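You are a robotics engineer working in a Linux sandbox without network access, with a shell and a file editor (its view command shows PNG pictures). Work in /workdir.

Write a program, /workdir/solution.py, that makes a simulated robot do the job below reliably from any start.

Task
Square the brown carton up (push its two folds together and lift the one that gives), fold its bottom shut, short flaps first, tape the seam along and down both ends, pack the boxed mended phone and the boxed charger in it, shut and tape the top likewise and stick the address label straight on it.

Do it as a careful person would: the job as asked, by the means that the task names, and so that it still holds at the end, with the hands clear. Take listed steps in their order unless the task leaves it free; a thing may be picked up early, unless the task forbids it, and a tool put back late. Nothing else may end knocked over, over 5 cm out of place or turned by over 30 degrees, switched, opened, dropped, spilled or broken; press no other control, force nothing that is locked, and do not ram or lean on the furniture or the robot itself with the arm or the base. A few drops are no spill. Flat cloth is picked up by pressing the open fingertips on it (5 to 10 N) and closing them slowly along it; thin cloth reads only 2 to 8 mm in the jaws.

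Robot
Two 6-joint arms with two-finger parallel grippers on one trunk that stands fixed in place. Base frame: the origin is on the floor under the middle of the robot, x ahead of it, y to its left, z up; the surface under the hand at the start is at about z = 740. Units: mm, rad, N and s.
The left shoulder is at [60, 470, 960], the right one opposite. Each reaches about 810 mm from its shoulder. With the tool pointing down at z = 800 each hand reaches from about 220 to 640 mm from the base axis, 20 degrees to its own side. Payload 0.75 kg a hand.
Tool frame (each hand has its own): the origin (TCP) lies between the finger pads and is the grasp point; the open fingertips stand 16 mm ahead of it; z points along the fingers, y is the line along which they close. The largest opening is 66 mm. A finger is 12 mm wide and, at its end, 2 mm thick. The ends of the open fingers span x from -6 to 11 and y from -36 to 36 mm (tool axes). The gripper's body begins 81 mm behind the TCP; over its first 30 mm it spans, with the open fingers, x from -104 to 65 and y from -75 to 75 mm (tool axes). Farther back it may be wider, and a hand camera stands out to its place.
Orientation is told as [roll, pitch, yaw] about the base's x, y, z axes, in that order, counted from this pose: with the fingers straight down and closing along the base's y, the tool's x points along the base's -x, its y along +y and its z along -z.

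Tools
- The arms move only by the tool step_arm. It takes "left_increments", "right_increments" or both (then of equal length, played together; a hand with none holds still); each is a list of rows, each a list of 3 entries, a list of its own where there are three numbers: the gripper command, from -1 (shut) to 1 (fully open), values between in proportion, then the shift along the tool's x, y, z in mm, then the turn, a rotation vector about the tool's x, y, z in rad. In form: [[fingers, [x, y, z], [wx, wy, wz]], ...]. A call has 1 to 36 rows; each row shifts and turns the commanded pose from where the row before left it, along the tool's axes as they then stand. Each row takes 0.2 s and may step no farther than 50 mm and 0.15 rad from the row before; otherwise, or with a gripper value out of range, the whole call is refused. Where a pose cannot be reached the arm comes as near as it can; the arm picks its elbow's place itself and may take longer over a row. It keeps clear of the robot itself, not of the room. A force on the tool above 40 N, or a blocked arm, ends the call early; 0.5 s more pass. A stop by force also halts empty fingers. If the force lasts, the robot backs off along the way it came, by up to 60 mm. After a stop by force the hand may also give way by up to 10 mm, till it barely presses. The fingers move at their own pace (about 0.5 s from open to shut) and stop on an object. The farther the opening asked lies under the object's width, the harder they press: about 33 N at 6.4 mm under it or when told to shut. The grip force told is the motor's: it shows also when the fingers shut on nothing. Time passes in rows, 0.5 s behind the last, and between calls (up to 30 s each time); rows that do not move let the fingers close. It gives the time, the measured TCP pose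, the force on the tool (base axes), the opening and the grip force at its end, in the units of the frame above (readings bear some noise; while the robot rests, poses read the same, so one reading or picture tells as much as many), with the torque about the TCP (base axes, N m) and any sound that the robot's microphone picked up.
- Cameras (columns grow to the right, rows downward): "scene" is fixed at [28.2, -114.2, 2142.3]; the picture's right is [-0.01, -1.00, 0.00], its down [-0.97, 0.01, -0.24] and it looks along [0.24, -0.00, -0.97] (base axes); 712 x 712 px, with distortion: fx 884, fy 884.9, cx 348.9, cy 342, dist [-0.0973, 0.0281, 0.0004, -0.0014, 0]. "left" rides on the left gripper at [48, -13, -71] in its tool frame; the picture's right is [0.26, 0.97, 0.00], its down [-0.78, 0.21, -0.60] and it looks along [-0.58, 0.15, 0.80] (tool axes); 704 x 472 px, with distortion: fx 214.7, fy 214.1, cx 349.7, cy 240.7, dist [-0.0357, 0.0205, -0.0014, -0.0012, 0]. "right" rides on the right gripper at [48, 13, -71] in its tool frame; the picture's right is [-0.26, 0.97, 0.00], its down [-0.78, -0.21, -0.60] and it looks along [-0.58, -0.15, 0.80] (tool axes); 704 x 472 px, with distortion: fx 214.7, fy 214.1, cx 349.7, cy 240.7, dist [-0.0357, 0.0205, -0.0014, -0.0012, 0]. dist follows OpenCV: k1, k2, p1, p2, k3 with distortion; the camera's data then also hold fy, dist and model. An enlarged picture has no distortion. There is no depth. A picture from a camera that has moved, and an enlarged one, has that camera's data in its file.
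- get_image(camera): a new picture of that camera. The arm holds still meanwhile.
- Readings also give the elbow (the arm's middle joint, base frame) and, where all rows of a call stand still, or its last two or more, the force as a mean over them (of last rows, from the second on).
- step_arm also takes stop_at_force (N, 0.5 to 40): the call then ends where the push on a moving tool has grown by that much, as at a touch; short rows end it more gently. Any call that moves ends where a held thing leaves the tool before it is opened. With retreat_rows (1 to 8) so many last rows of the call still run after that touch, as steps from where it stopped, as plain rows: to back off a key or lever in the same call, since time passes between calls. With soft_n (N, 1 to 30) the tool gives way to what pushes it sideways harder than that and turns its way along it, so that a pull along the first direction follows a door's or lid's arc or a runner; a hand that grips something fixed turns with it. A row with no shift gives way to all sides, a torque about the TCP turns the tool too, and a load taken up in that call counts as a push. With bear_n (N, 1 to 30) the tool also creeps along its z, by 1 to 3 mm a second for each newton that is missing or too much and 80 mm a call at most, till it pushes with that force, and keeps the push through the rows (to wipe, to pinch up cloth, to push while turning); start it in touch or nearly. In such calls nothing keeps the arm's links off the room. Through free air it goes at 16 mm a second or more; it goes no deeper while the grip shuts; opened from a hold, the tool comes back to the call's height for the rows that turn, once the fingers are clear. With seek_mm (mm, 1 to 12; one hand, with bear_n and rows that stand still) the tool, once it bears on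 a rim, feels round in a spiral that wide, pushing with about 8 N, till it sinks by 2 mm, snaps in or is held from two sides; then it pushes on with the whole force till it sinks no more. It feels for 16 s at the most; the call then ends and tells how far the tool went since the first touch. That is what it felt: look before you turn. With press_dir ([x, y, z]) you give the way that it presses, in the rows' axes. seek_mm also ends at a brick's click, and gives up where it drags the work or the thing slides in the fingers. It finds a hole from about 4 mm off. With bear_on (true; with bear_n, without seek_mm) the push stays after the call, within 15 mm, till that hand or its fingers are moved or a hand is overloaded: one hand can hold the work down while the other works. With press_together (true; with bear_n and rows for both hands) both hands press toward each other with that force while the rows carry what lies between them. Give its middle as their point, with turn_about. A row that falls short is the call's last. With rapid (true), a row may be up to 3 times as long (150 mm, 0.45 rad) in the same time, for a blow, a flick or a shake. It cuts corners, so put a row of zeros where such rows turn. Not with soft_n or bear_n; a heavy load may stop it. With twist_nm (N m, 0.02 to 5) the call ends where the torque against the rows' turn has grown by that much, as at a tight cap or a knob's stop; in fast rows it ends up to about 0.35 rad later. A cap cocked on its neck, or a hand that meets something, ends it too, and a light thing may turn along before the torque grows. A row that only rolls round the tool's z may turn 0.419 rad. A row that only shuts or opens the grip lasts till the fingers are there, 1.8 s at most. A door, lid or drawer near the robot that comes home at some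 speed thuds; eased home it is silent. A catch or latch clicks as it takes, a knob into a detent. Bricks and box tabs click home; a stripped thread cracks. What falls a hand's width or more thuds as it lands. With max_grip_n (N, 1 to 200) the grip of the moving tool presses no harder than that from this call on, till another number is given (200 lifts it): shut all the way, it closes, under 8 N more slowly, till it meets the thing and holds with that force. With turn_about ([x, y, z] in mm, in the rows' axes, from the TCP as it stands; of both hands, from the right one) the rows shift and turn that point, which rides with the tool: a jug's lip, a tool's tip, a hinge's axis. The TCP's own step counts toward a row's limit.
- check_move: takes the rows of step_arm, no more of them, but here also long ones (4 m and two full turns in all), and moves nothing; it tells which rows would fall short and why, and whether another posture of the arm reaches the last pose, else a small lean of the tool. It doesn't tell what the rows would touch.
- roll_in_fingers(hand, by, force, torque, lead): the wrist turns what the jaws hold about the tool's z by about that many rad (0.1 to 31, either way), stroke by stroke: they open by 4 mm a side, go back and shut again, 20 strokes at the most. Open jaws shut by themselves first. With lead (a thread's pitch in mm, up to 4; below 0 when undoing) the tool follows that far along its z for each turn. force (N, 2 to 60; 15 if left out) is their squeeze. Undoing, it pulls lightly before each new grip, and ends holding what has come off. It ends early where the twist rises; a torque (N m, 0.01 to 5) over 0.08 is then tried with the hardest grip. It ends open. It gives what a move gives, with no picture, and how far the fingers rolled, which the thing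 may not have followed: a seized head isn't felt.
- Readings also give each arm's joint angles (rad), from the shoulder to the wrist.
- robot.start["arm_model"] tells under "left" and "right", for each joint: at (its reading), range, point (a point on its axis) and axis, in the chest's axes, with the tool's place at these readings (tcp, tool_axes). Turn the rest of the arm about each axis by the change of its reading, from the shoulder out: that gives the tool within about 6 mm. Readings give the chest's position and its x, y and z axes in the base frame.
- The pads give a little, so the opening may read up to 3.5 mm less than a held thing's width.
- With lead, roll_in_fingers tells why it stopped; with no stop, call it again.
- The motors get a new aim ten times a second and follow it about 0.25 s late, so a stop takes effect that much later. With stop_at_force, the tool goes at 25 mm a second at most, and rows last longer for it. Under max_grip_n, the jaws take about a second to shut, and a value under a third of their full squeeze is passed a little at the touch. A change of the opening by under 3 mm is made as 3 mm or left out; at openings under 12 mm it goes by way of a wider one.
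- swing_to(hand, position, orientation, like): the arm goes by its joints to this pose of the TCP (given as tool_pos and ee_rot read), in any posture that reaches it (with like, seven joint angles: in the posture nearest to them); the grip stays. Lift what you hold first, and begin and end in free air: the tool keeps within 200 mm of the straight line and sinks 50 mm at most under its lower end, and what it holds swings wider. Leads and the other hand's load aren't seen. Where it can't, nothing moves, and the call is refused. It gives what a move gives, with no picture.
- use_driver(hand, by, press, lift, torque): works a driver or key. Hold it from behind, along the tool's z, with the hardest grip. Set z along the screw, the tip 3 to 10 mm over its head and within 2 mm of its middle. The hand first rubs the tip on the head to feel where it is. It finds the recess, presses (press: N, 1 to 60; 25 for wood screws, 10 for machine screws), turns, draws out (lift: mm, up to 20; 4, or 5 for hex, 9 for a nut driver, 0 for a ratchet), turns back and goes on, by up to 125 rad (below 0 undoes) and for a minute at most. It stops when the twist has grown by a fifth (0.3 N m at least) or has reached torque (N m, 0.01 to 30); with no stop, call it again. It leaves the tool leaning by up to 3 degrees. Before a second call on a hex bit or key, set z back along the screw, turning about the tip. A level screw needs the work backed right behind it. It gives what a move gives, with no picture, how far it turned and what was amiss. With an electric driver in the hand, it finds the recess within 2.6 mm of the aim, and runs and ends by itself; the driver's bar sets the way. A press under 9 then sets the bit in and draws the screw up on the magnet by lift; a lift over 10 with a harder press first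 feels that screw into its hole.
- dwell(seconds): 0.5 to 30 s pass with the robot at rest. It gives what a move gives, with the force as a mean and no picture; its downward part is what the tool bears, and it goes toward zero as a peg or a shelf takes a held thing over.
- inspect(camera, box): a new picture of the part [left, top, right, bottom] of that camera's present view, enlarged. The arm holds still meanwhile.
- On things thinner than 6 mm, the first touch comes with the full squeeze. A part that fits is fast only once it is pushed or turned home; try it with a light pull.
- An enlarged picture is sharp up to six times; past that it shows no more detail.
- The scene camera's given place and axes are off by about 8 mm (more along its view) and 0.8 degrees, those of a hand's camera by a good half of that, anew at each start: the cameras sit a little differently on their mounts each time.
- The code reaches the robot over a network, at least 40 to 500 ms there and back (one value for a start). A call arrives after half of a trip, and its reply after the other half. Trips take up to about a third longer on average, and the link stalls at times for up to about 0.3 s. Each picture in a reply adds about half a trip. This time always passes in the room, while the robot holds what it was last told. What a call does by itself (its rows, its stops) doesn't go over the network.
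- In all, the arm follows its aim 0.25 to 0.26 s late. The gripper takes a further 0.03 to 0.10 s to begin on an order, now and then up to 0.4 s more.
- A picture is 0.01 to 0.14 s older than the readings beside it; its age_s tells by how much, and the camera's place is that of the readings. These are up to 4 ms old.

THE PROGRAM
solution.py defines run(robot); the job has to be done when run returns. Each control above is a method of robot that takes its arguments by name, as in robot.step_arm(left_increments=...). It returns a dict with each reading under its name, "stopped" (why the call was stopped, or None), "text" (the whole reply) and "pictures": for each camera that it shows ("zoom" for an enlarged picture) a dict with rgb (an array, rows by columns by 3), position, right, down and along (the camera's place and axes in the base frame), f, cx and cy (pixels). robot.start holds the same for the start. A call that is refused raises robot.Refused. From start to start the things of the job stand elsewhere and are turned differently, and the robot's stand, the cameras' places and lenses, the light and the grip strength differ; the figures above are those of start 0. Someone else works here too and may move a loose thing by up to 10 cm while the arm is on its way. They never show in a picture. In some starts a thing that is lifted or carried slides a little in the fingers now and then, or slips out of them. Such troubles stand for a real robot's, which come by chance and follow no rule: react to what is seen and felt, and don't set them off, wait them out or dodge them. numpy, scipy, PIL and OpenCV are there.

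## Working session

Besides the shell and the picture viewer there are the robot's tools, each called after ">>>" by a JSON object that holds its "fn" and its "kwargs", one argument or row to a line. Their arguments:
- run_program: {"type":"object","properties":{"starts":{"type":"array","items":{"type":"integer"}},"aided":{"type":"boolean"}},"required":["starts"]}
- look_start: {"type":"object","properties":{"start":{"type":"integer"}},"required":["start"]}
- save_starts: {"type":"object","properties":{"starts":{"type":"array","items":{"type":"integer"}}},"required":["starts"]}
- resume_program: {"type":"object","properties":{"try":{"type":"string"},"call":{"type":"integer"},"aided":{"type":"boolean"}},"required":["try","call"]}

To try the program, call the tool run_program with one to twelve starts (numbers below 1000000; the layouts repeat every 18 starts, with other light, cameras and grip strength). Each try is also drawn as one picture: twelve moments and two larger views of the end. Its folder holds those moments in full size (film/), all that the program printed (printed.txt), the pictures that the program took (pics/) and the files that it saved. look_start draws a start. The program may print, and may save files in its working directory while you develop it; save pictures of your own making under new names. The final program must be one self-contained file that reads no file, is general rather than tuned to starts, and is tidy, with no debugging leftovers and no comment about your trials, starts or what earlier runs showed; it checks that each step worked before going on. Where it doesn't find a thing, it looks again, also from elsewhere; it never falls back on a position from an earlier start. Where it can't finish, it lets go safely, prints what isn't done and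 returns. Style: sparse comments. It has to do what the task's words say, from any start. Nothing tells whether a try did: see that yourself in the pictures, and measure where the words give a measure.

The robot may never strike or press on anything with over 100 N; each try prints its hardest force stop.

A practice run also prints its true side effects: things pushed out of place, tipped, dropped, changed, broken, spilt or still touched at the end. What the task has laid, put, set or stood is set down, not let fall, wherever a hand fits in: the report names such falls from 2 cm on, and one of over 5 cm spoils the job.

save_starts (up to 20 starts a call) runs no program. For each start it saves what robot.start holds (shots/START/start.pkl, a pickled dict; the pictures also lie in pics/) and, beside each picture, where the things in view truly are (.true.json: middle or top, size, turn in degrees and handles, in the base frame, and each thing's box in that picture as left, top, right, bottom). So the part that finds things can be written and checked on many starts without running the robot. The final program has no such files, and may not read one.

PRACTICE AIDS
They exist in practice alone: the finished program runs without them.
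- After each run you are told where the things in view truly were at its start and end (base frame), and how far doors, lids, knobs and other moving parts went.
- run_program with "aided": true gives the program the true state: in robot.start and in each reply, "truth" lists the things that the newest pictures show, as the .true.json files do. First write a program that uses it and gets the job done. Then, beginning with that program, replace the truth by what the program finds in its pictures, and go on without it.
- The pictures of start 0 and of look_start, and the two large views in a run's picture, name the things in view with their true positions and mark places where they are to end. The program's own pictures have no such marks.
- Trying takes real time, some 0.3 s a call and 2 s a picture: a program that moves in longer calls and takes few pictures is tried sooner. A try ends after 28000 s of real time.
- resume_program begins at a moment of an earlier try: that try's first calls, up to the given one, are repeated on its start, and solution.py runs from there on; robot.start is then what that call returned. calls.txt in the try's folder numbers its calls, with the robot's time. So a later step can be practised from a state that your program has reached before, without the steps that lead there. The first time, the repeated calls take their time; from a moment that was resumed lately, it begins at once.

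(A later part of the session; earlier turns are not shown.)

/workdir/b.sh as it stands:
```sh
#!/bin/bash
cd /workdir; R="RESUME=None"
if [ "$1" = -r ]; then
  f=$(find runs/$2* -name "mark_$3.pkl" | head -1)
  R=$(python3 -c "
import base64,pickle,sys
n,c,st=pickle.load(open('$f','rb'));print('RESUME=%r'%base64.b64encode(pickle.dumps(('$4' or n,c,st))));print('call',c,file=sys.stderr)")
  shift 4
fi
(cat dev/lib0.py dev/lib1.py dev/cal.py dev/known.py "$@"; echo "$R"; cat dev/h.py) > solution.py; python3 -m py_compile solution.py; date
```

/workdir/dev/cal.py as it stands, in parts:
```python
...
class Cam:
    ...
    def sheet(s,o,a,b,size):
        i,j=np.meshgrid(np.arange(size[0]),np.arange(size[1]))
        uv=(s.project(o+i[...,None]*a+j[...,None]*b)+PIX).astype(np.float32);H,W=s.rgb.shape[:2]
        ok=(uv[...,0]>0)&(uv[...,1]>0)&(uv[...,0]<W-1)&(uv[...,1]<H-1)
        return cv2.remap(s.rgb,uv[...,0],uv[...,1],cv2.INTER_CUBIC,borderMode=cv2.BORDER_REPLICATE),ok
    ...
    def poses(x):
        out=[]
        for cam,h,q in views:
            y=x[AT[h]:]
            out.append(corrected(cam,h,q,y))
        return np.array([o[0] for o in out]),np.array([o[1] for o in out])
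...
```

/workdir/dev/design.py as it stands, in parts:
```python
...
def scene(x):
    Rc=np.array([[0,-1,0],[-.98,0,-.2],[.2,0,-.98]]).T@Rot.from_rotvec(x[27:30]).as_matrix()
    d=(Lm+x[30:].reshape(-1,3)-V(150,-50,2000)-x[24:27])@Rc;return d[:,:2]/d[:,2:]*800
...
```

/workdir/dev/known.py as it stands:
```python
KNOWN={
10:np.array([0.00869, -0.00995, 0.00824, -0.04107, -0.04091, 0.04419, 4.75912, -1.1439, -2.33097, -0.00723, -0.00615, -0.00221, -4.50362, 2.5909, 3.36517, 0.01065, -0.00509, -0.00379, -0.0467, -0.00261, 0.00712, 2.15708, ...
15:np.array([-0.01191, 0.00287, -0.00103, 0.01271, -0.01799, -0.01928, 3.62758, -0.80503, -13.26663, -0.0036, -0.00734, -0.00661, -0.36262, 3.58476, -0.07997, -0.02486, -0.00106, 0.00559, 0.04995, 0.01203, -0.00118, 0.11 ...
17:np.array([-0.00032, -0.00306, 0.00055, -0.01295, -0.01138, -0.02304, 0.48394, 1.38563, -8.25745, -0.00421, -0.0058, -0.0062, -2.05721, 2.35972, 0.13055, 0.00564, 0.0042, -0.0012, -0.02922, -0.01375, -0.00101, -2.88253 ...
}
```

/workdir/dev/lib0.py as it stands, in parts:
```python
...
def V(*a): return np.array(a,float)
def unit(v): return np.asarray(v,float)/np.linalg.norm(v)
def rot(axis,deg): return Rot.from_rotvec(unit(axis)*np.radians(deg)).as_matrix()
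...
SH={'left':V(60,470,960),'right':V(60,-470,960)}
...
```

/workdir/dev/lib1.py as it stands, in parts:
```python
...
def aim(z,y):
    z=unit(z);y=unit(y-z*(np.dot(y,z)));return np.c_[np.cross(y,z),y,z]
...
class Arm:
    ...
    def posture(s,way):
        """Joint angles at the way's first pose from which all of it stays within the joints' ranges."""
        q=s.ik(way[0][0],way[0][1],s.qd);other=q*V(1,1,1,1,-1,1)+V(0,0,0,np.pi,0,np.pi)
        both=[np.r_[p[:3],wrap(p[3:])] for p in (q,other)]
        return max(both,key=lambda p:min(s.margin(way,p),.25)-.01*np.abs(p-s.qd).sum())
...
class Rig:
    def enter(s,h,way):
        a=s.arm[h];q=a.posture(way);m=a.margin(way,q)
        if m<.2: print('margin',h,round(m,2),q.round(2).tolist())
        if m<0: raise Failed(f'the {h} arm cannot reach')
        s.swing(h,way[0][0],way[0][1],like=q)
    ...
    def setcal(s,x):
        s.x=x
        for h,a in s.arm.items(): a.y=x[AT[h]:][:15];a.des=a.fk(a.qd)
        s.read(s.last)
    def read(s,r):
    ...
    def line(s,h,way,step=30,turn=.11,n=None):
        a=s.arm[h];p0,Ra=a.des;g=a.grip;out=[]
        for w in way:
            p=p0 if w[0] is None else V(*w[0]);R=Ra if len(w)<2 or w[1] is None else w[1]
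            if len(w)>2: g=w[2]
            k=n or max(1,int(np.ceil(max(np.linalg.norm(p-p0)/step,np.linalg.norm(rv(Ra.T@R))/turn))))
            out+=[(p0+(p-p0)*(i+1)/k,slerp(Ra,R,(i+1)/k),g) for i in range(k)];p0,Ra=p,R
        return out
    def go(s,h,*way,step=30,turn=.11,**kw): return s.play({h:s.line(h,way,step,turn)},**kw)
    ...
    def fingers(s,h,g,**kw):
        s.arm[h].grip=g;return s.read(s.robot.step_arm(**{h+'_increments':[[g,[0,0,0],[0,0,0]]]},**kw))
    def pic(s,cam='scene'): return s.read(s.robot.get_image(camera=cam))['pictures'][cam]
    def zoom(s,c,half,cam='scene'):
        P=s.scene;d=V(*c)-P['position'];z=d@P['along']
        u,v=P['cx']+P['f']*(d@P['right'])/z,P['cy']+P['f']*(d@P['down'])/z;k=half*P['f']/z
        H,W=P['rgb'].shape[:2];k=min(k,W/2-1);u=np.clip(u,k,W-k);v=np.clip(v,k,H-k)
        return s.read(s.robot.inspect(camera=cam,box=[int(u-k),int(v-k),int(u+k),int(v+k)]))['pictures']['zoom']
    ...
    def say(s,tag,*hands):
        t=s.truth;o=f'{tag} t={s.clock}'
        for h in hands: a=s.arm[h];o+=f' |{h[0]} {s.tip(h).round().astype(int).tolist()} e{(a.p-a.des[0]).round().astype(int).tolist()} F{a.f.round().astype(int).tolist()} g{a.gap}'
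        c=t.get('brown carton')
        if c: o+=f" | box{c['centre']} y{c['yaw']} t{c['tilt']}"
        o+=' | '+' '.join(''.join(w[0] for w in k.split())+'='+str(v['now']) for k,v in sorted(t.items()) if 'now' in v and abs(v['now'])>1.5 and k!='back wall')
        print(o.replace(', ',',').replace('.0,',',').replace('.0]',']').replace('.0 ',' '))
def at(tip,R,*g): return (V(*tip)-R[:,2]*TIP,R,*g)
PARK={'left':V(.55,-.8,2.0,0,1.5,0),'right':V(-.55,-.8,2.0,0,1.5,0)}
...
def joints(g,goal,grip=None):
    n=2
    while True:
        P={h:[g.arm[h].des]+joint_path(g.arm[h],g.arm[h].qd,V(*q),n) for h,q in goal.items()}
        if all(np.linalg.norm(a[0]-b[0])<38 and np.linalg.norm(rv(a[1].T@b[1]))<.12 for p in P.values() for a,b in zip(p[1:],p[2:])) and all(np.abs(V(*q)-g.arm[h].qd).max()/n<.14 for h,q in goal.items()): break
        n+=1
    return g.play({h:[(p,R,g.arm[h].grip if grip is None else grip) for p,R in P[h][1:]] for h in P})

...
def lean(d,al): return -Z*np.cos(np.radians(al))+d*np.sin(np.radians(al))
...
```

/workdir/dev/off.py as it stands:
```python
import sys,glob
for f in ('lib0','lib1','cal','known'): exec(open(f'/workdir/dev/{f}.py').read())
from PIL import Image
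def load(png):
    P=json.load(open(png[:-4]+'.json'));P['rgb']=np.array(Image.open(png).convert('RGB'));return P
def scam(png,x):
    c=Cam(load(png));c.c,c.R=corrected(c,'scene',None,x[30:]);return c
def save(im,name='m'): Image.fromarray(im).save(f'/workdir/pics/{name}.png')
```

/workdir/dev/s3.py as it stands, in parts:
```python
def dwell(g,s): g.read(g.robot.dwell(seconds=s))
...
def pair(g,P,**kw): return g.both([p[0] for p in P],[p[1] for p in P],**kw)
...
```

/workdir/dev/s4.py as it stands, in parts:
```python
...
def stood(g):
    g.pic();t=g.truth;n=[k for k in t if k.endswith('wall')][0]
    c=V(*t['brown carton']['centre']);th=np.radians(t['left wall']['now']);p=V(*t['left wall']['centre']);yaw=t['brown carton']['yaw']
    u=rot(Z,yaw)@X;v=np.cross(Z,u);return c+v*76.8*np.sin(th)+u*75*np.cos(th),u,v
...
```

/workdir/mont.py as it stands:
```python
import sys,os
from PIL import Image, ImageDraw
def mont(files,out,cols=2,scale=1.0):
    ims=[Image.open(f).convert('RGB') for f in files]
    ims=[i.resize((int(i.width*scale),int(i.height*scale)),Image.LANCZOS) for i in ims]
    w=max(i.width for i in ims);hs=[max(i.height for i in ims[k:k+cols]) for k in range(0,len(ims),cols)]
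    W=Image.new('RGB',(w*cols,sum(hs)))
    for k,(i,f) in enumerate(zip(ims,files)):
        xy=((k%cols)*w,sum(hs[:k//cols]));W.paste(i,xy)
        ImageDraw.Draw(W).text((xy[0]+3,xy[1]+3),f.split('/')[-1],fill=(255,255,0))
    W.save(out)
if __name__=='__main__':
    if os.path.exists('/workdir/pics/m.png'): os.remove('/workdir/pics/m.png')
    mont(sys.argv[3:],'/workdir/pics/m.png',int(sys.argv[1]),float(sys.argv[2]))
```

>>> {"fn": "run_program", "kwargs": {
  "starts": [17],
  "aided": true
}}

```text
start 17: the program crashed; ended at 6 s after 3 calls; force stops 0; side effects: none; picture: runs/029_start17/film.png
truly, at the start (base frame, mm): brown carton middle [435.0, -138.0, 742.0], turned -92.0 degrees; boxed mended phone middle [252.0, 91.0, 765.0], turned -98.0 degrees; brown carton inside top [390.0, -136.0, 818.0], turned -92.0 degrees; boxed charger middle [347.0, 77.0, 755.0], turned 167.0 degrees; address label middle [523.0, 110.0, 815.0], turned -62.0 degrees; brown carton back wall middle [430.0, -288.0, 751.0], turned to 178.0 degrees (shut 90.0, open 0.0); brown carton back bottom flap middle [341.0, -285.0, 751.0], turned to 0.0 degrees (shut 90.0, open 0.0); brown carton back top flap middle [518.0, -291.0, 751.0], turned to 0.0 degrees (shut 90.0, open 0.0); brown carton front bottom flap middle [346.0, -135.0, 742.0], turned to 0.0 degrees (shut 90.0, open 0.0); brown carton left wall middle [436.0, -103.0, 748.0], turned to 2.0 degrees (shut 90.0, open 0.0); brown carton left bottom flap middle [351.0, -100.0, 748.0], turned to 0.0 degrees (shut 90.0, open 0.0); brown carton front top flap middle [523.0, -141.0, 742.0], turned to 0.0 degrees (shut 90.0, open 0.0); brown carton left top flap middle [521.0, -106.0, 748.0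], turned to 0.0 degrees (shut 90.0, open 0.0); label feeder middle [546.0, 122.0, 777.0], turned -62.0 degrees; red tape gun middle [394.0, -521.0, 769.0], turned 10.0 degrees; leaflet middle [716.0, -282.0, 873.0], turned -97.0 degrees
truly, at the end (base frame, mm): brown carton middle [435.0, -138.0, 742.0], turned -92.0 degrees; boxed mended phone middle [252.0, 91.0, 765.0], turned -98.0 degrees; brown carton inside top [390.0, -136.0, 818.0], turned -92.0 degrees; boxed charger middle [347.0, 77.0, 755.0], turned 167.0 degrees; address label middle [523.0, 110.0, 815.0], turned -62.0 degrees; brown carton back wall middle [430.0, -288.0, 751.0], turned to 178.0 degrees (shut 90.0, open 0.0); brown carton back bottom flap middle [341.0, -285.0, 751.0], turned to 0.0 degrees (shut 90.0, open 0.0); brown carton back top flap middle [518.0, -291.0, 751.0], turned to 0.0 degrees (shut 90.0, open 0.0); brown carton front bottom flap middle [346.0, -135.0, 742.0], turned to 0.0 degrees (shut 90.0, open 0.0); brown carton left wall middle [436.0, -103.0, 748.0], turned to 2.0 degrees (shut 90.0, open 0.0); brown carton left bottom flap middle [351.0, -100.0, 748.0], turned to 0.0 degrees (shut 90.0, open 0.0); brown carton front top flap middle [523.0, -141.0, 742.0], turned to 0.0 degrees (shut 90.0, open 0.0); brown carton left top flap middle [521.0, -106.0, 748.0], turned to 0.0 degrees (shut 90.0, open 0.0); red tape gun middle [394.0, -521.0, 769.0], turned 10.0 degrees; leaflet middle [716.0, -282.0, 873.0], turned -97.0 degrees; red dust blower middle [450.0, 555.0, 800.0], turned -90.0 degrees
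truly, parts that move: brown carton back wall turns from 90 (shut) to 0 (open) degrees: 178 at the start, 178 to 178 on the way, 178 at the end; brown carton back bottom flap turns from 90 (shut) to 0 (open) degrees: 0 at the start, 0 to 0 on the way, 0 at the end; brown carton back top flap turns from 90 (shut) to 0 (open) degrees: 0 at the start, 0 to 0 on the way, 0 at the end; brown carton front bottom flap turns from 90 (shut) to 0 (open) degrees: 0 at the start, 0 to 0 on the way, 0 at the end; brown carton left wall turns from 90 (shut) to 0 (open) degrees: 2 at the start, 2 to 2 on the way, 2 at the end; brown carton left bottom flap turns from 90 (shut) to 0 (open) degrees: 0 at the start, 0 to 0 on the way, 0 at the end; brown carton front top flap turns from 90 (shut) to 0 (open) degrees: 0 at the start, 0 to 0 on the way, 0 at the end; brown carton left top flap turns from 90 (shut) to 0 (open) degrees: 0 at the start, 0 to 0 on the way, 0 at the end
Traceback (most recent call last):
  File "solution.py", line 285, in run
    g.enter('right',[(p,R)]);g.go('right',(p,R,grip));g.fingers('right',grip);g.pic();g.zoom(p-z*90,150);a=g.arm['right'];out.append((a.p,a.R))
    ~~~~~~~^^^^^^^^^^^^^^^^^
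  File "solution.py", line 73, in enter
    s.swing(h,way[0][0],way[0][1],like=q)
    ~~~~~~~^^^^^^^^^^^^^^^^^^^^^^^^^^^^^^
  File "solution.py", line 95, in swing
    r=s.read(s.robot.swing_to(hand=h,position=pc.tolist(),orientation=toE(Rc).tolist(),like=j.tolist()))
             ~~~~~~~~~~~~~~~~^^^^^^^^^^^^^^^^^^^^^^^^^^^^^^^^^^^^^^^^^^^^^^^^^^^^^^^^^^^^^^^^^^^^^^^^^^
Refused: it found no way there; nothing moved
```

```bash
cd /workdir && cat > dev/e11.py <<'E'
def run(robot):
    g=Rig(robot);g.setcal(KNOWN[17]);joints(g,{'left':PARK['left']});g.pic();out=[];a=g.arm['right']
    p=V(420,-120,1100);z=unit(V(1,1,0));n=unit(g.scene['position']-p);z=unit(z-n*(z@n))
    for y,grip in ((np.cross(n,z),1),(np.cross(n,z),-1),(n,-1)):
        R=min((aim(z,y),aim(z,-y)),key=lambda R:R[2,0]+.1*R[0,0])
        q=a.posture([(p,R)]);print(q.round(2).tolist())
        joints(g,{'right':q},grip);print(a.q.round(2).tolist(),a.p-p);g.fingers('right',grip);g.pic();g.zoom(p-z*90,150);out.append((a.p,a.R))
    joints(g,{'right':PARK['right']});print(a.q.round(2).tolist())
    pickle.dump(out,open('poses.pkl','wb'))
E
cat dev/lib0.py dev/lib1.py dev/cal.py dev/known.py dev/e11.py > solution.py
```

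```text
(no output)
```

>>> {"fn": "run_program", "kwargs": {
  "starts": [17],
  "aided": true
}}

```text
start 17: the program ran to its end; ended at 26 s after 15 calls; force stops 0; side effects: none; picture: runs/030_start17/film.png
truly, at the start (base frame, mm): brown carton middle [435.0, -138.0, 742.0], turned -92.0 degrees; boxed mended phone middle [252.0, 91.0, 765.0], turned -98.0 degrees; brown carton inside top [390.0, -136.0, 818.0], turned -92.0 degrees; boxed charger middle [347.0, 77.0, 755.0], turned 167.0 degrees; address label middle [523.0, 110.0, 815.0], turned -62.0 degrees; brown carton back wall middle [430.0, -288.0, 751.0], turned to 178.0 degrees (shut 90.0, open 0.0); brown carton back bottom flap middle [341.0, -285.0, 751.0], turned to 0.0 degrees (shut 90.0, open 0.0); brown carton back top flap middle [518.0, -291.0, 751.0], turned to 0.0 degrees (shut 90.0, open 0.0); brown carton front bottom flap middle [346.0, -135.0, 742.0], turned to 0.0 degrees (shut 90.0, open 0.0); brown carton left wall middle [436.0, -103.0, 748.0], turned to 2.0 degrees (shut 90.0, open 0.0); brown carton left bottom flap middle [351.0, -100.0, 748.0], turned to 0.0 degrees (shut 90.0, open 0.0); brown carton front top flap middle [523.0, -141.0, 742.0], turned to 0.0 degrees (shut 90.0, open 0.0); brown carton left top flap middle [521.0, -106.0, 748.0], turned to 0.0 degrees (shut 90.0, open 0.0); label feeder middle [546.0, 122.0, 777.0], turned -62.0 degrees; red tape gun middle [394.0, -521.0, 769.0], turned 10.0 degrees; leaflet middle [716.0, -282.0, 873.0], turned -97.0 degrees
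truly, at the end (base frame, mm): brown carton middle [435.0, -138.0, 742.0], turned -92.0 degrees; boxed mended phone middle [252.0, 91.0, 765.0], turned -98.0 degrees; brown carton inside top [390.0, -136.0, 818.0], turned -92.0 degrees; boxed charger middle [347.0, 77.0, 755.0], turned 167.0 degrees; address label middle [523.0, 110.0, 815.0], turned -62.0 degrees; leaflet middle [716.0, -282.0, 873.0], turned -97.0 degrees; red tape gun middle [394.0, -521.0, 769.0], turned 10.0 degrees; brown carton back top flap middle [518.0, -291.0, 751.0], turned to 0.0 degrees (shut 90.0, open 0.0); brown carton back wall middle [430.0, -288.0, 751.0], turned to 178.0 degrees (shut 90.0, open 0.0); red dust blower middle [450.0, 555.0, 800.0], turned -90.0 degrees
truly, parts that move: brown carton back wall turns from 90 (shut) to 0 (open) degrees: 178 at the start, 178 to 178 on the way, 178 at the end; brown carton back bottom flap turns from 90 (shut) to 0 (open) degrees: 0 at the start, 0 to 0 on the way, 0 at the end; brown carton back top flap turns from 90 (shut) to 0 (open) degrees: 0 at the start, 0 to 0 on the way, 0 at the end; brown carton front bottom flap turns from 90 (shut) to 0 (open) degrees: 0 at the start, 0 to 0 on the way, 0 at the end; brown carton left wall turns from 90 (shut) to 0 (open) degrees: 2 at the start, 2 to 2 on the way, 2 at the end; brown carton left bottom flap turns from 90 (shut) to 0 (open) degrees: 0 at the start, 0 to 0 on the way, 0 at the end; brown carton front top flap turns from 90 (shut) to 0 (open) degrees: 0 at the start, 0 to 0 on the way, 0 at the end; brown carton left top flap turns from 90 (shut) to 0 (open) degrees: 0 at the start, 0 to 0 on the way, 0 at the end
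[0.65, 0.24, 2.17, -0.24, -1.32, -0.16]
[0.65, 0.23, 2.17, -0.24, -1.32, -0.16] [-2.6 -1.1  8.2]
[0.65, 0.24, 2.17, -0.24, -1.32, -0.16]
[0.65, 0.23, 2.18, -0.24, -1.32, -0.17] [-4.4 -0.9  6.7]
[0.65, 0.24, 2.17, -0.24, -1.32, 1.41]
[0.65, 0.23, 2.18, -0.24, -1.32, 1.4] [-4.8 -0.2  4.9]
[0.09, -0.25, 2.09, -0.32, -0.02, 0.95]
```

```bash
cd /workdir && cat runs/030_start17/calls.txt; ls runs/030_start17 runs/030_start17/pics; cat > /tmp/a.py <<'E'
exec(open('/workdir/dev/off.py').read())
out=pickle.load(open(glob.glob('runs/030_start17/**/poses.pkl',recursive=True)[0],'rb'));ims=[]
for f,(p,R),k in zip(sorted(glob.glob('runs/030_start17/pics/*zoom.png')),out,(1,1,0)):
    c=scam(f,KNOWN[17]);s=.5
    im,ok=c.sheet(p+R[:,2]*40-R[:,k]*130,R[:,k]*s,-R[:,2]*s,(520,560));im=np.clip((im/255.)**.55*255,0,255).astype(np.uint8)
    for z in range(0,-240,-20): y=int((40-z)/s);cv2.line(im,(0,y),(520,y),(255,255,0) if z%100 else (255,0,0),1);cv2.putText(im,str(z),(2,y-2),0,.4,(255,255,0))
    for x in range(-120,121,20): X_=int((x+130)/s);cv2.line(im,(X_,0),(X_,560),(0,255,255) if x else (255,0,0),1);cv2.putText(im,str(x),(X_+2,12),0,.35,(0,0,255))
    ims.append(im)
save(np.hstack(ims))
E
python3 /tmp/a.py
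```

```text
1 4.9 s step_arm
2 5.3 s get_image
3 10.4 s step_arm
4 11.5 s step_arm
5 11.8 s get_image
6 12.4 s inspect
7 14.3 s step_arm
8 15.3 s step_arm
9 15.7 s get_image
10 16.3 s inspect
11 20.2 s step_arm
12 21.2 s step_arm
13 21.6 s get_image
14 22.2 s inspect
15 26.0 s step_arm
runs/030_start17:
calls.txt
film
film.png
pics
poses.pkl
printed.txt
solution.py

runs/030_start17/pics:
000_left.json
000_left.png
000_right.json
000_right.png
000_scene.json
000_scene.png
002_scene.json
002_scene.png
006_scene.json
006_scene.png
007_zoom.json
007_zoom.png
010_scene.json
010_scene.png
011_zoom.json
011_zoom.png
015_scene.json
015_scene.png
016_zoom.json
016_zoom.png
```

View /workdir/pics/m.png

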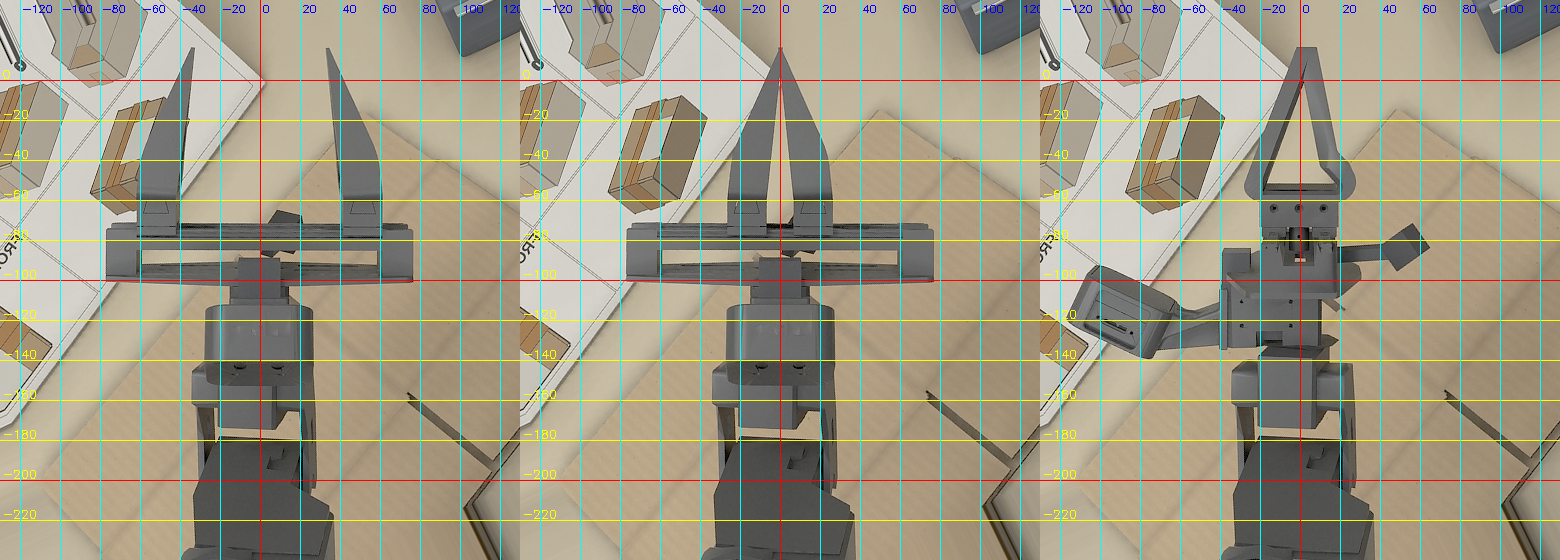

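```bash
cd /workdir
for r in runs/0{13,14,15,16,17,18,19,20,21}_start17; do echo $r $(grep -c gsay $r/solution.py) $(ls $r/pics | grep png | tr '\n' ' ' | cut -c1-260); done
```

```text
runs/013_start17 0 000_left.png 000_right.png 000_scene.png 022_scene.png 023_left.png 024_right.png 038_scene.png
runs/014_start17 8 000_left.png 000_right.png 000_scene.png 003_zoom.png 004_zoom.png 006_right.png 009_right.png 011_right.png 015_right.png 019_right.png 020_left.png
runs/015_start17 10 000_left.png 000_right.png 000_scene.png 002_scene.png 007_scene.png 016_right.png 017_zoom.png 028_zoom.png 033_zoom.png 034_right.png
runs/016_start17 4 037_right.png 039_scene.png
runs/017_start17 4 038_right.png 040_scene.png 046_zoom.png 047_scene.png 053_zoom.png 054_scene.png 061_zoom.png 062_scene.png
runs/018_start17 0 000_left.png 000_right.png 000_scene.png 001_scene.png 025_scene.png
runs/019_start17 0 000_left.png 000_right.png 000_scene.png 001_scene.png 029_scene.png
runs/020_start17 0 046_scene.png
runs/021_start17 0 076_scene.png 082_scene.png 085_zoom.png
```

```bash
cd /workdir && R=runs/014_start17/pics; python3 mont.py 3 0.75 $R/003_zoom.png $R/004_zoom.png $R/006_right.png $R/009_right.png $R/011_right.png $R/020_left.png; tail -25 runs/014_start17/solution.py; cat runs/014_start17/printed.txt
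```

```text
    return p+y[12:15]+R@(Ra.T@(cam.c-p0)+y[6:9]),R@Ra.T@cam.R@Rot.from_rotvec(y[9:12]).as_matrix()
KNOWN={
10:np.array([0.00869, -0.00995, 0.00824, -0.04107, -0.04091, 0.04419, 4.75912, -1.1439, -2.33097, -0.00723, -0.00615, -0.00221, -4.50362, 2.5909, 3.36517, 0.01065, -0.00509, -0.00379, -0.0467, -0.00261, 0.00712, 2.15708, -1.03749, -1.30697, -0.00026, -0.00412, -0.0017, -4.31698, 3.35385, -2.91298, -0.71759, 3.22099, -12.86229, -0.00491, -0.00178, 0.00871]),
15:np.array([-0.01191, 0.00287, -0.00103, 0.01271, -0.01799, -0.01928, 3.62758, -0.80503, -13.26663, -0.0036, -0.00734, -0.00661, -0.36262, 3.58476, -0.07997, -0.02486, -0.00106, 0.00559, 0.04995, 0.01203, -0.00118, 0.11084, 0.96317, -6.63443, -0.0033, 0.00284, 0.00176, 0.6862, 2.87365, -0.10709, 0.5057, 10.16635, 5.32093, 0.00917, -0.00774, -0.00432]),
17:np.array([-0.00032, -0.00306, 0.00055, -0.01295, -0.01138, -0.02304, 0.48394, 1.38563, -8.25745, -0.00421, -0.0058, -0.0062, -2.05721, 2.35972, 0.13055, 0.00564, 0.0042, -0.0012, -0.02922, -0.01375, -0.00101, -2.88253, -0.18394, 6.87898, 0.00106, -0.00472, -0.00346, -5.49802, 3.09492, 0.34005, 2.32092, 1.58146, -13.38594, -0.00052, 0.00619, -0.01414]),
}
def gsay(g,tag):
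    t=g.truth.get('red tape gun');a=g.arm['right']
    print(tag,g.clock,'p',a.p.round(),'e',(a.p-a.des[0]).round(),'er',np.degrees(rv(a.R@a.des[1].T)),'F',a.f,'T',a.t.round(2).tolist(),'gap',a.gap,g.last['right_gripper_force'],t and (t['centre'],t['yaw'],t['tilt'],t['handles']))
def run(robot):
    g=Rig(robot);g.setcal(KNOWN[17])
    joints(g,{'left':PARK['left'],'right':V(.9,-.5,1.7,0,1.5,0)})
    g.zoom(V(394,-521,770),190);g.zoom(V(480,-500,770),90)
    H=V(305,-554,769);d=rot(Z,10)@X;n=np.cross(Z,d)
    g.swing('right',V(480,-400,850),aim(V(0.2,-1,-1),X));g.pic('right')
    g.swing('right',V(490,-560,850),aim(V(0.2,.5,-1),Y));g.pic('right')
    R=aim(-Z,n);P=H+d*35
    g.swing('right',P+Z*100,R);g.pic('right')
    g.go('right',(P+Z*30,),(P-Z*4,),step=12);gsay(g,'at')
    g.fingers('right',-1);gsay(g,'shut');g.pic('right')
    g.go('right',(P+Z*20,),step=8);gsay(g,'l20')
    g.go('right',(P+Z*120,),step=15);gsay(g,'l120');g.pic('right');g.pic('left')
    g.read(robot.dwell(seconds=5));gsay(g,'wait')
    g.go('right',(P+Z*0,),step=10);gsay(g,'down')
    g.fingers('right',1);g.go('right',(P+Z*100,));gsay(g,'up')
IK right [ 339.5 -547.9  765. ] [-0.28, 0.31, 2.32, -3.11, -0.49, 2.69]
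at 18.6 p [ 339. -543.  765.] e [-1.  4.  0.] er [ 1.9 -0.5  0.1] F [ 0.7 -1.   1.9] T [0.04, 0.11, 0.02] gap 66.0 0.0 ([394.0, -521.0, 769.0], 10.0, 0, [[305.0, -554.0, 769.0]])
shut 20.1 p [ 338. -543.  763.] e [-1.  5. -2.] er [ 1.8 -0.4  0.1] F [ 0.3 -2.4  5.8] T [0.08, 0.05, -0.02] gap 21.8 31.6 ([394.0, -519.0, 769.0], 8.0, 0, [[304.0, -549.0, 769.0]])
IK right [ 339.5 -547.9  789. ] [-0.28, 0.23, 2.31, -3.11, -0.58, 2.69]
l20 22.1 p [ 338. -543.  785.] e [-2.  5. -4.] er [2.6 0.2 0.1] F [-1.2  0.2 -8.3] T [-0.17, 0.05, -0.01] gap 21.8 32.0 ([393.0, -516.0, 785.0], 11.0, 6, [[305.0, -550.0, 794.0]])
IK right [ 339.5 -547.9  889. ] [-0.28, -0.03, 2.21, -3.11, -0.94, 2.69]
l120 24.4 p [ 336. -548.  884.] e [-3. -0. -5.] er [ 2.3 -0.   0.1] F [ 0.8  0.5 -8.2] T [-0.17, 0.09, -0.05] gap 21.8 32.0 ([388.0, -521.0, 852.0], 12.0, 37, [[317.0, -554.0, 907.0]])
wait 31.2 p [ 337. -549.  887.] e [-3. -1. -2.] er [ 2.3 -0.1  0.2] F [ 1.5  0.1 -8.1] T [-0.19, 0.15, -0.03] gap 21.7 32.4 ([388.0, -522.0, 854.0], 11.0, 37, [[318.0, -554.0, 910.0]])
IK right [ 339.5 -547.9  769. ] [-0.28, 0.3, 2.32, -3.11, -0.51, 2.69]
down 34.5 p [ 337. -544.  767.] e [-2.  4. -2.] er [ 2.  -0.6 -0.1] F [ 0.4 -0.7  0.9] T [-0.12, -0.15, -0.01] gap 21.8 32.0 ([392.0, -518.0, 772.0], 10.0, 1, [[303.0, -551.0, 773.0]])
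IK right [ 339.5 -547.9  869. ] [-0.28, 0.01, 2.24, -3.11, -0.87, 2.69]
up 37.7 p [ 338. -546.  869.] e [-1.  2. -0.] er [ 2.1 -0.8  0. ] F [ 0.1  0.7 -3.9] T [-0.02, -0.1, -0.03] gap 65.6 0.0 ([392.0, -519.0, 769.0], 10.0, 0, [[303.0, -552.0, 769.0]])
```

View /workdir/pics/m.png

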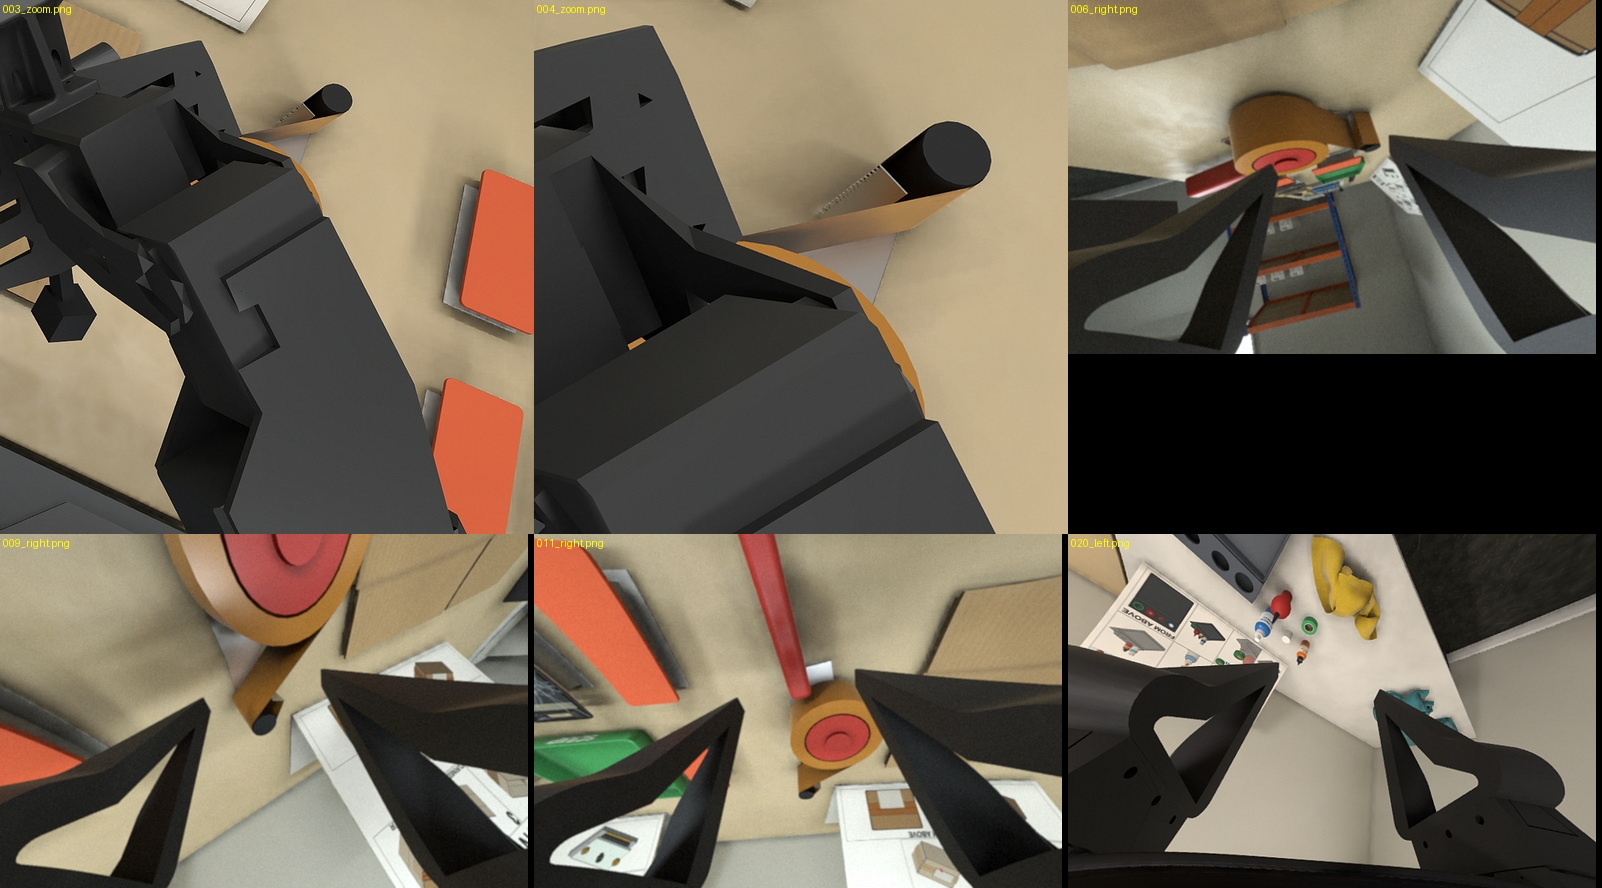

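```bash
cd /workdir && cat > dev/s5.py <<'E'
def cs(deg): return np.cos(np.radians(deg)),np.sin(np.radians(deg))
def hand(z,y,mount):
    R=aim(z,y);return R if R[:,0]@mount<0 else aim(z,-y)
def enter2(g,ways):
    for i,h in enumerate(SH): g.enter(h,[w[i] for w in ways])
def shorts(g):
    M,u,v=stood(g)
    def P(a,r=42,off=0):
        out=[];c,s=cs(a)
        for o in (-u,u):
            R=rot(np.cross(v,Z),-10*0)@hand(lean(-o,np.interp(a,[0,90,120,150],[32,18,12,2]))+v*.18,u,v)
            out.append(at(M+o*110+Z*47+v*20+(Z*c-o*s)*r+(o*c+Z*s)*(4+off),R,-1))
        return out
    enter2(g,[P(0,130,25),P(90),P(140)])
    pair(g,[P(0,42,25)])
    a0=0
    for m,wait in ((136,0),(136,30),(136,60)):
        pair(g,[P(a) for a in np.linspace(a0,m,12)],step=12);g.say(f'to{m}','left','right')
        for i in range(wait//30): dwell(g,30)
        pair(g,[P(a) for a in np.linspace(m,50,6)],step=20);g.pic();g.say('   off');a0=50
    pair(g,[P(30,120,40)]);g.pic();g.say('up')
def turn(g):
    M,u,v=stood(g);M2=V(385,-30,M[2]);yaw=90-np.degrees(np.arctan2(v[1],v[0]))
    joints(g,{'left':PARK['left']})
    def P(t,h=0,grip=-1):
        w=rot(Z,yaw*t)@v;return (M+(M2-M)*t-w*76.8+Z*(100+h),hand(-Z,w,-np.cross(Z,w)),grip)
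    g.enter('right',[P(0,80),P(0),P(.5),P(1)]);g.go('right',P(0,80,0),P(0,0,0));g.fingers('right',-1,max_grip_n=15)
    g.go('right',*[P(t,1) for t in np.linspace(0,1,6)],step=12,turn=.08);g.say('turned','right')
    g.fingers('right',0,max_grip_n=200);g.go('right',P(1,80,0));g.pic();g.say('off')
def longs(g):
    M,u,v=stood(g)
    def P(a,r=48,off=0):
        out=[];c,s=cs(a)
        for o in (v,-v): out.append(at(M+o*75+Z*50.5+(Z*c-o*s)*r+(o*c+Z*s)*(4+off),hand(lean(-o,42),v,u),-1))
        return out
    enter2(g,[P(0,130,35),P(0),P(90)]);pair(g,[P(0,48,20)])
    for a,b in ((0,20),(20,40),(40,70),(70,97)):
        pair(g,[P(a) for a in np.linspace(a,b,4)],step=8);g.say(f'long{b}','left','right')
    dwell(g,20);pair(g,[P(a) for a in (80,60,40,20)]+[P(10,120,40)],step=15);g.pic();g.say('off');g.zoom(M+Z*50,170)
STEPS=[shorts,turn,longs]
E
./b.sh -r 028 shorts shorts dev/s1.py dev/s3.py dev/s4.py dev/s5.py
```

```text
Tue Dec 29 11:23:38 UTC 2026call 62
```

>>> {"fn": "resume_program", "kwargs": {
  "try": "028_start17",
  "call": 62,
  "aided": true
}}

```text
start 17: the program ran to its end; ended at 310 s after 35 calls; force stops 1, the hardest at 40 N; side effects: ship carton back bottom is still touched; ship carton front bottom is still touched; picture: runs/031_start17/film.png
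truly, at the start (base frame, mm): brown carton middle [435.0, -138.0, 742.0], turned -92.0 degrees; boxed mended phone middle [252.0, 91.0, 765.0], turned -98.0 degrees; brown carton inside top [390.0, -136.0, 818.0], turned -92.0 degrees; boxed charger middle [347.0, 77.0, 755.0], turned 167.0 degrees; address label middle [523.0, 110.0, 815.0], turned -62.0 degrees; brown carton back wall middle [430.0, -288.0, 751.0], turned to 178.0 degrees (shut 90.0, open 0.0); brown carton back bottom flap middle [341.0, -285.0, 751.0], turned to 0.0 degrees (shut 90.0, open 0.0); brown carton back top flap middle [518.0, -291.0, 751.0], turned to 0.0 degrees (shut 90.0, open 0.0); brown carton front bottom flap middle [346.0, -135.0, 742.0], turned to 0.0 degrees (shut 90.0, open 0.0); brown carton left wall middle [436.0, -103.0, 748.0], turned to 2.0 degrees (shut 90.0, open 0.0); brown carton left bottom flap middle [351.0, -100.0, 748.0], turned to 0.0 degrees (shut 90.0, open 0.0); brown carton front top flap middle [523.0, -141.0, 742.0], turned to 0.0 degrees (shut 90.0, open 0.0); brown carton left top flap middle [521.0, -106.0, 748.0], turned to 0.0 degrees (shut 90.0, open 0.0); label feeder middle [546.0, 122.0, 777.0], turned -62.0 degrees; red tape gun middle [394.0, -521.0, 769.0], turned 10.0 degrees; leaflet middle [716.0, -282.0, 873.0], turned -97.0 degrees
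truly, at the end (base frame, mm): brown carton middle [411.0, -111.0, 866.0], turned -1.0 degrees; boxed mended phone middle [273.0, 216.0, 765.0], turned 0.0 degrees; brown carton inside top [413.0, -35.0, 911.0], turned -1.0 degrees; boxed charger middle [401.0, 220.0, 755.0], turned 180.0 degrees; address label middle [524.0, 110.0, 815.0], turned -62.0 degrees; brown carton back bottom flap middle [415.0, 34.0, 954.0], turned to 12.4 degrees (shut 90.0, open 0.0); brown carton front bottom flap middle [411.0, -103.0, 954.0], turned to 12.5 degrees (shut 90.0, open 0.0); brown carton back wall middle [415.0, 42.0, 866.0], turned to 90.2 degrees (shut 90.0, open 0.0); brown carton right bottom flap middle [487.0, -36.0, 921.0], turned to 77.9 degrees (shut 90.0, open 0.0); brown carton left bottom flap middle [338.0, -33.0, 921.0], turned to 78.0 degrees (shut 90.0, open 0.0); brown carton right wall middle [525.0, -37.0, 866.0], turned to 89.8 degrees (shut 90.0, open 0.0); brown carton left wall middle [301.0, -32.0, 866.0], turned to 89.8 degrees (shut 90.0, open 0.0); brown carton back top flap middle [415.0, 42.0, 778.0], turned to 0.3 degrees (shut 90.0, open 0.0); brown carton front top flap middle [411.0, -111.0, 778.0], turned to 0.8 degrees (shut 90.0, open 0.0); brown carton right top flap middle [525.0, -37.0, 782.0], turned to 0.0 degrees (shut 90.0, open 0.0); brown carton left top flap middle [302.0, -32.0, 782.0], turned to 1.2 degrees (shut 90.0, open 0.0)
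truly, parts that move: brown carton back wall turns from 90 (shut) to 0 (open) degrees: 178 at the start, 87.6 to 178 on the way, 90.2 at the end; brown carton back bottom flap turns from 90 (shut) to 0 (open) degrees: 0 at the start, 0 to 13.9 on the way, 12.4 at the end; brown carton back top flap turns from 90 (shut) to 0 (open) degrees: 0 at the start, -0.3 to 1.1 on the way, 0.3 at the end; brown carton front bottom flap turns from 90 (shut) to 0 (open) degrees: 0 at the start, -0.4 to 13.9 on the way, 12.5 at the end; brown carton left wall turns from 90 (shut) to 0 (open) degrees: 2 at the start, 2 to 92.4 on the way, 89.8 at the end; brown carton left bottom flap turns from 90 (shut) to 0 (open) degrees: 0 at the start, 0 to 129.4 on the way, 78 at the end; brown carton front top flap turns from 90 (shut) to 0 (open) degrees: 0 at the start, 0 to 2.8 on the way, 0.8 at the end; brown carton left top flap turns from 90 (shut) to 0 (open) degrees: 0 at the start, 0 to 1.3 on the way, 1.2 at the end
margin left 0.14 [-0.82, 0.39, 1.15, -0.28, 1.08, -0.6]
to136 t=165.2 |l [406,-48,894] e[3,0,9] F[-5,10,3] g0 |r [394,-201,892] e[2,2,6] F[-4,-4,4] g0 | box[302,-120,866] y-95 t90 | ftf=2.8 lbf=124.9 lw=90.8 rbf=126 rw=90.8
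   off t=167.2 | box[302,-119,866] y-95 t90 | ftf=2 lbf=65.4 lw=90.8 rbf=65.6 rw=90.8
to136 t=171 |l [401,-51,891] e[-1,-3,6] F[-5,9,2] g0 |r [392,-200,890] e[1,4,5] F[-3,-1,2] g0 | box[301,-120,866] y-95 t90 | ftf=2.7 lbf=125.9 lw=90.8 rbf=125.7 rw=90.8
   off t=204 | box[302,-119,866] y-95 t90 | ftf=1.7 lbf=77.3 lw=90.5 rbf=76.3 rw=90.5
to136 t=207.8 |l [403,-50,890] e[0,-2,4] F[-7,10,0] g0 |r [392,-201,890] e[1,3,5] F[-4,-2,1] g0 | box[302,-119,866] y-95 t90 | lbf=127.8 lw=90.4 rbf=127 rw=90.4
   off t=271.6 | box[302,-118,866] y-95 t90 | lbf=77.8 lw=90.3 rbf=77.2 rw=90.3
up t=273.8 | box[302,-118,866] y-95 t90 | lbf=77.8 lw=90.3 rbf=77.2 rw=90.3
turned t=294.9 |r [387,-107,951] e[2,-1,0] F[-3,-2,-1] g2.6 | box[388,-109,869] y0 t91 | lbf=77.7 lw=87.4 rbf=77.2 rw=87.4
off t=297.6 | box[389,-110,866] y0 t90 | lbf=77.6 lw=87.4 rbf=77.2 rw=87.4
long20 t=306.6 |l [397,35,962] e[5,6,0] F[-5,14,1] g0 |r [399,-103,963] e[6,-7,0] F[-5,-12,1] g0 | box[395,-112,866] y-1 t90 | bbf=12.6 fbf=13 lbf=78 lw=89.9 rbf=77.5 rw=89.9
long40 t=308.4 |l [409,34,962] e[17,20,6] F[-10,36,11] g0 |r [410,-102,963] e[17,-21,7] F[-9,-35,11] g0 | box[406,-111,866] y-1 t90 | bbf=13.9 fbf=13.9 lbf=78.1 lw=89.9 rbf=77.8 rw=89.9
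STOP stopped in row 3 (left hand): the force on the tool passed its limit at 40 N (the readings are from after the stop); the commanded pose is now the measured one
FAILED stopped in row 3 (left hand): the force on the tool passed its limit at 40 N (the readings are from after the stop); the commanded pose is now the measured one
```

```bash
cd /workdir
cat > dev/s6.py <<'E'
def turn(g):
    M,u,v=stood(g);M2=V(385,-90,M[2]);yaw=90-np.degrees(np.arctan2(v[1],v[0]))
    joints(g,{'left':PARK['left']}) if g.arm['left'].qd[4]>0 else g.enter('left',[(V(330,200,1050),aim(-Z,Y))])
    def P(t,h=0,grip=-1):
        w=rot(Z,yaw*t)@v;return (M+(M2-M)*t-w*76.8+Z*(100+h),hand(-Z,w,-np.cross(Z,w)),grip)
    g.enter('right',[P(0,80),P(0),P(.5),P(1)]);g.go('right',P(0,80,0),P(0,0,0));g.fingers('right',-1,max_grip_n=15)
    g.go('right',*[P(t,1) for t in np.linspace(0,1,6)],step=12,turn=.08);g.say('turned','right')
    g.fingers('right',0,max_grip_n=200);g.go('right',P(1,80,0));g.pic();g.say('off')
def shorts(g):
    M,u,v=stood(g)
    def P(a,r=42,off=0):
        out=[];c,s=cs(a);side=np.interp(a,[50,120],[0,20])
        for o,w,ls in ((-u,-v,[30,18,12,2,-8]),(u,v,[10,6,4,0,-8])):
            R=hand(lean(-o,np.interp(a,[0,90,120,150,165],ls))+w*.24,u,w)
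            out.append(at(M+o*110+Z*47+w*side+(Z*c-o*s)*r+(o*c+Z*s)*(4+off),R,-1))
        return out
    enter2(g,[P(0,130,25),P(90),P(160)])
    pair(g,[P(0,42,25)])
    for a,b in ((0,50),(50,100),(100,140),(140,165)):
        pair(g,[P(a) for a in np.linspace(a,b,6)],step=12);g.say(f'to{b}','left','right')
    dwell(g,15)
    pair(g,[P(a) for a in np.linspace(165,60,8)],step=20);g.pic();g.say('   off')
    pair(g,[P(30,120,40)]);g.pic();g.say('up')
def tape(g): pass
STEPS=[turn,shorts,longs,tape]
E
./b.sh -r 028 shorts turn dev/s1.py dev/s3.py dev/s4.py dev/s5.py dev/s6.py
```

```text
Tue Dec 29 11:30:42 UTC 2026call 62
```

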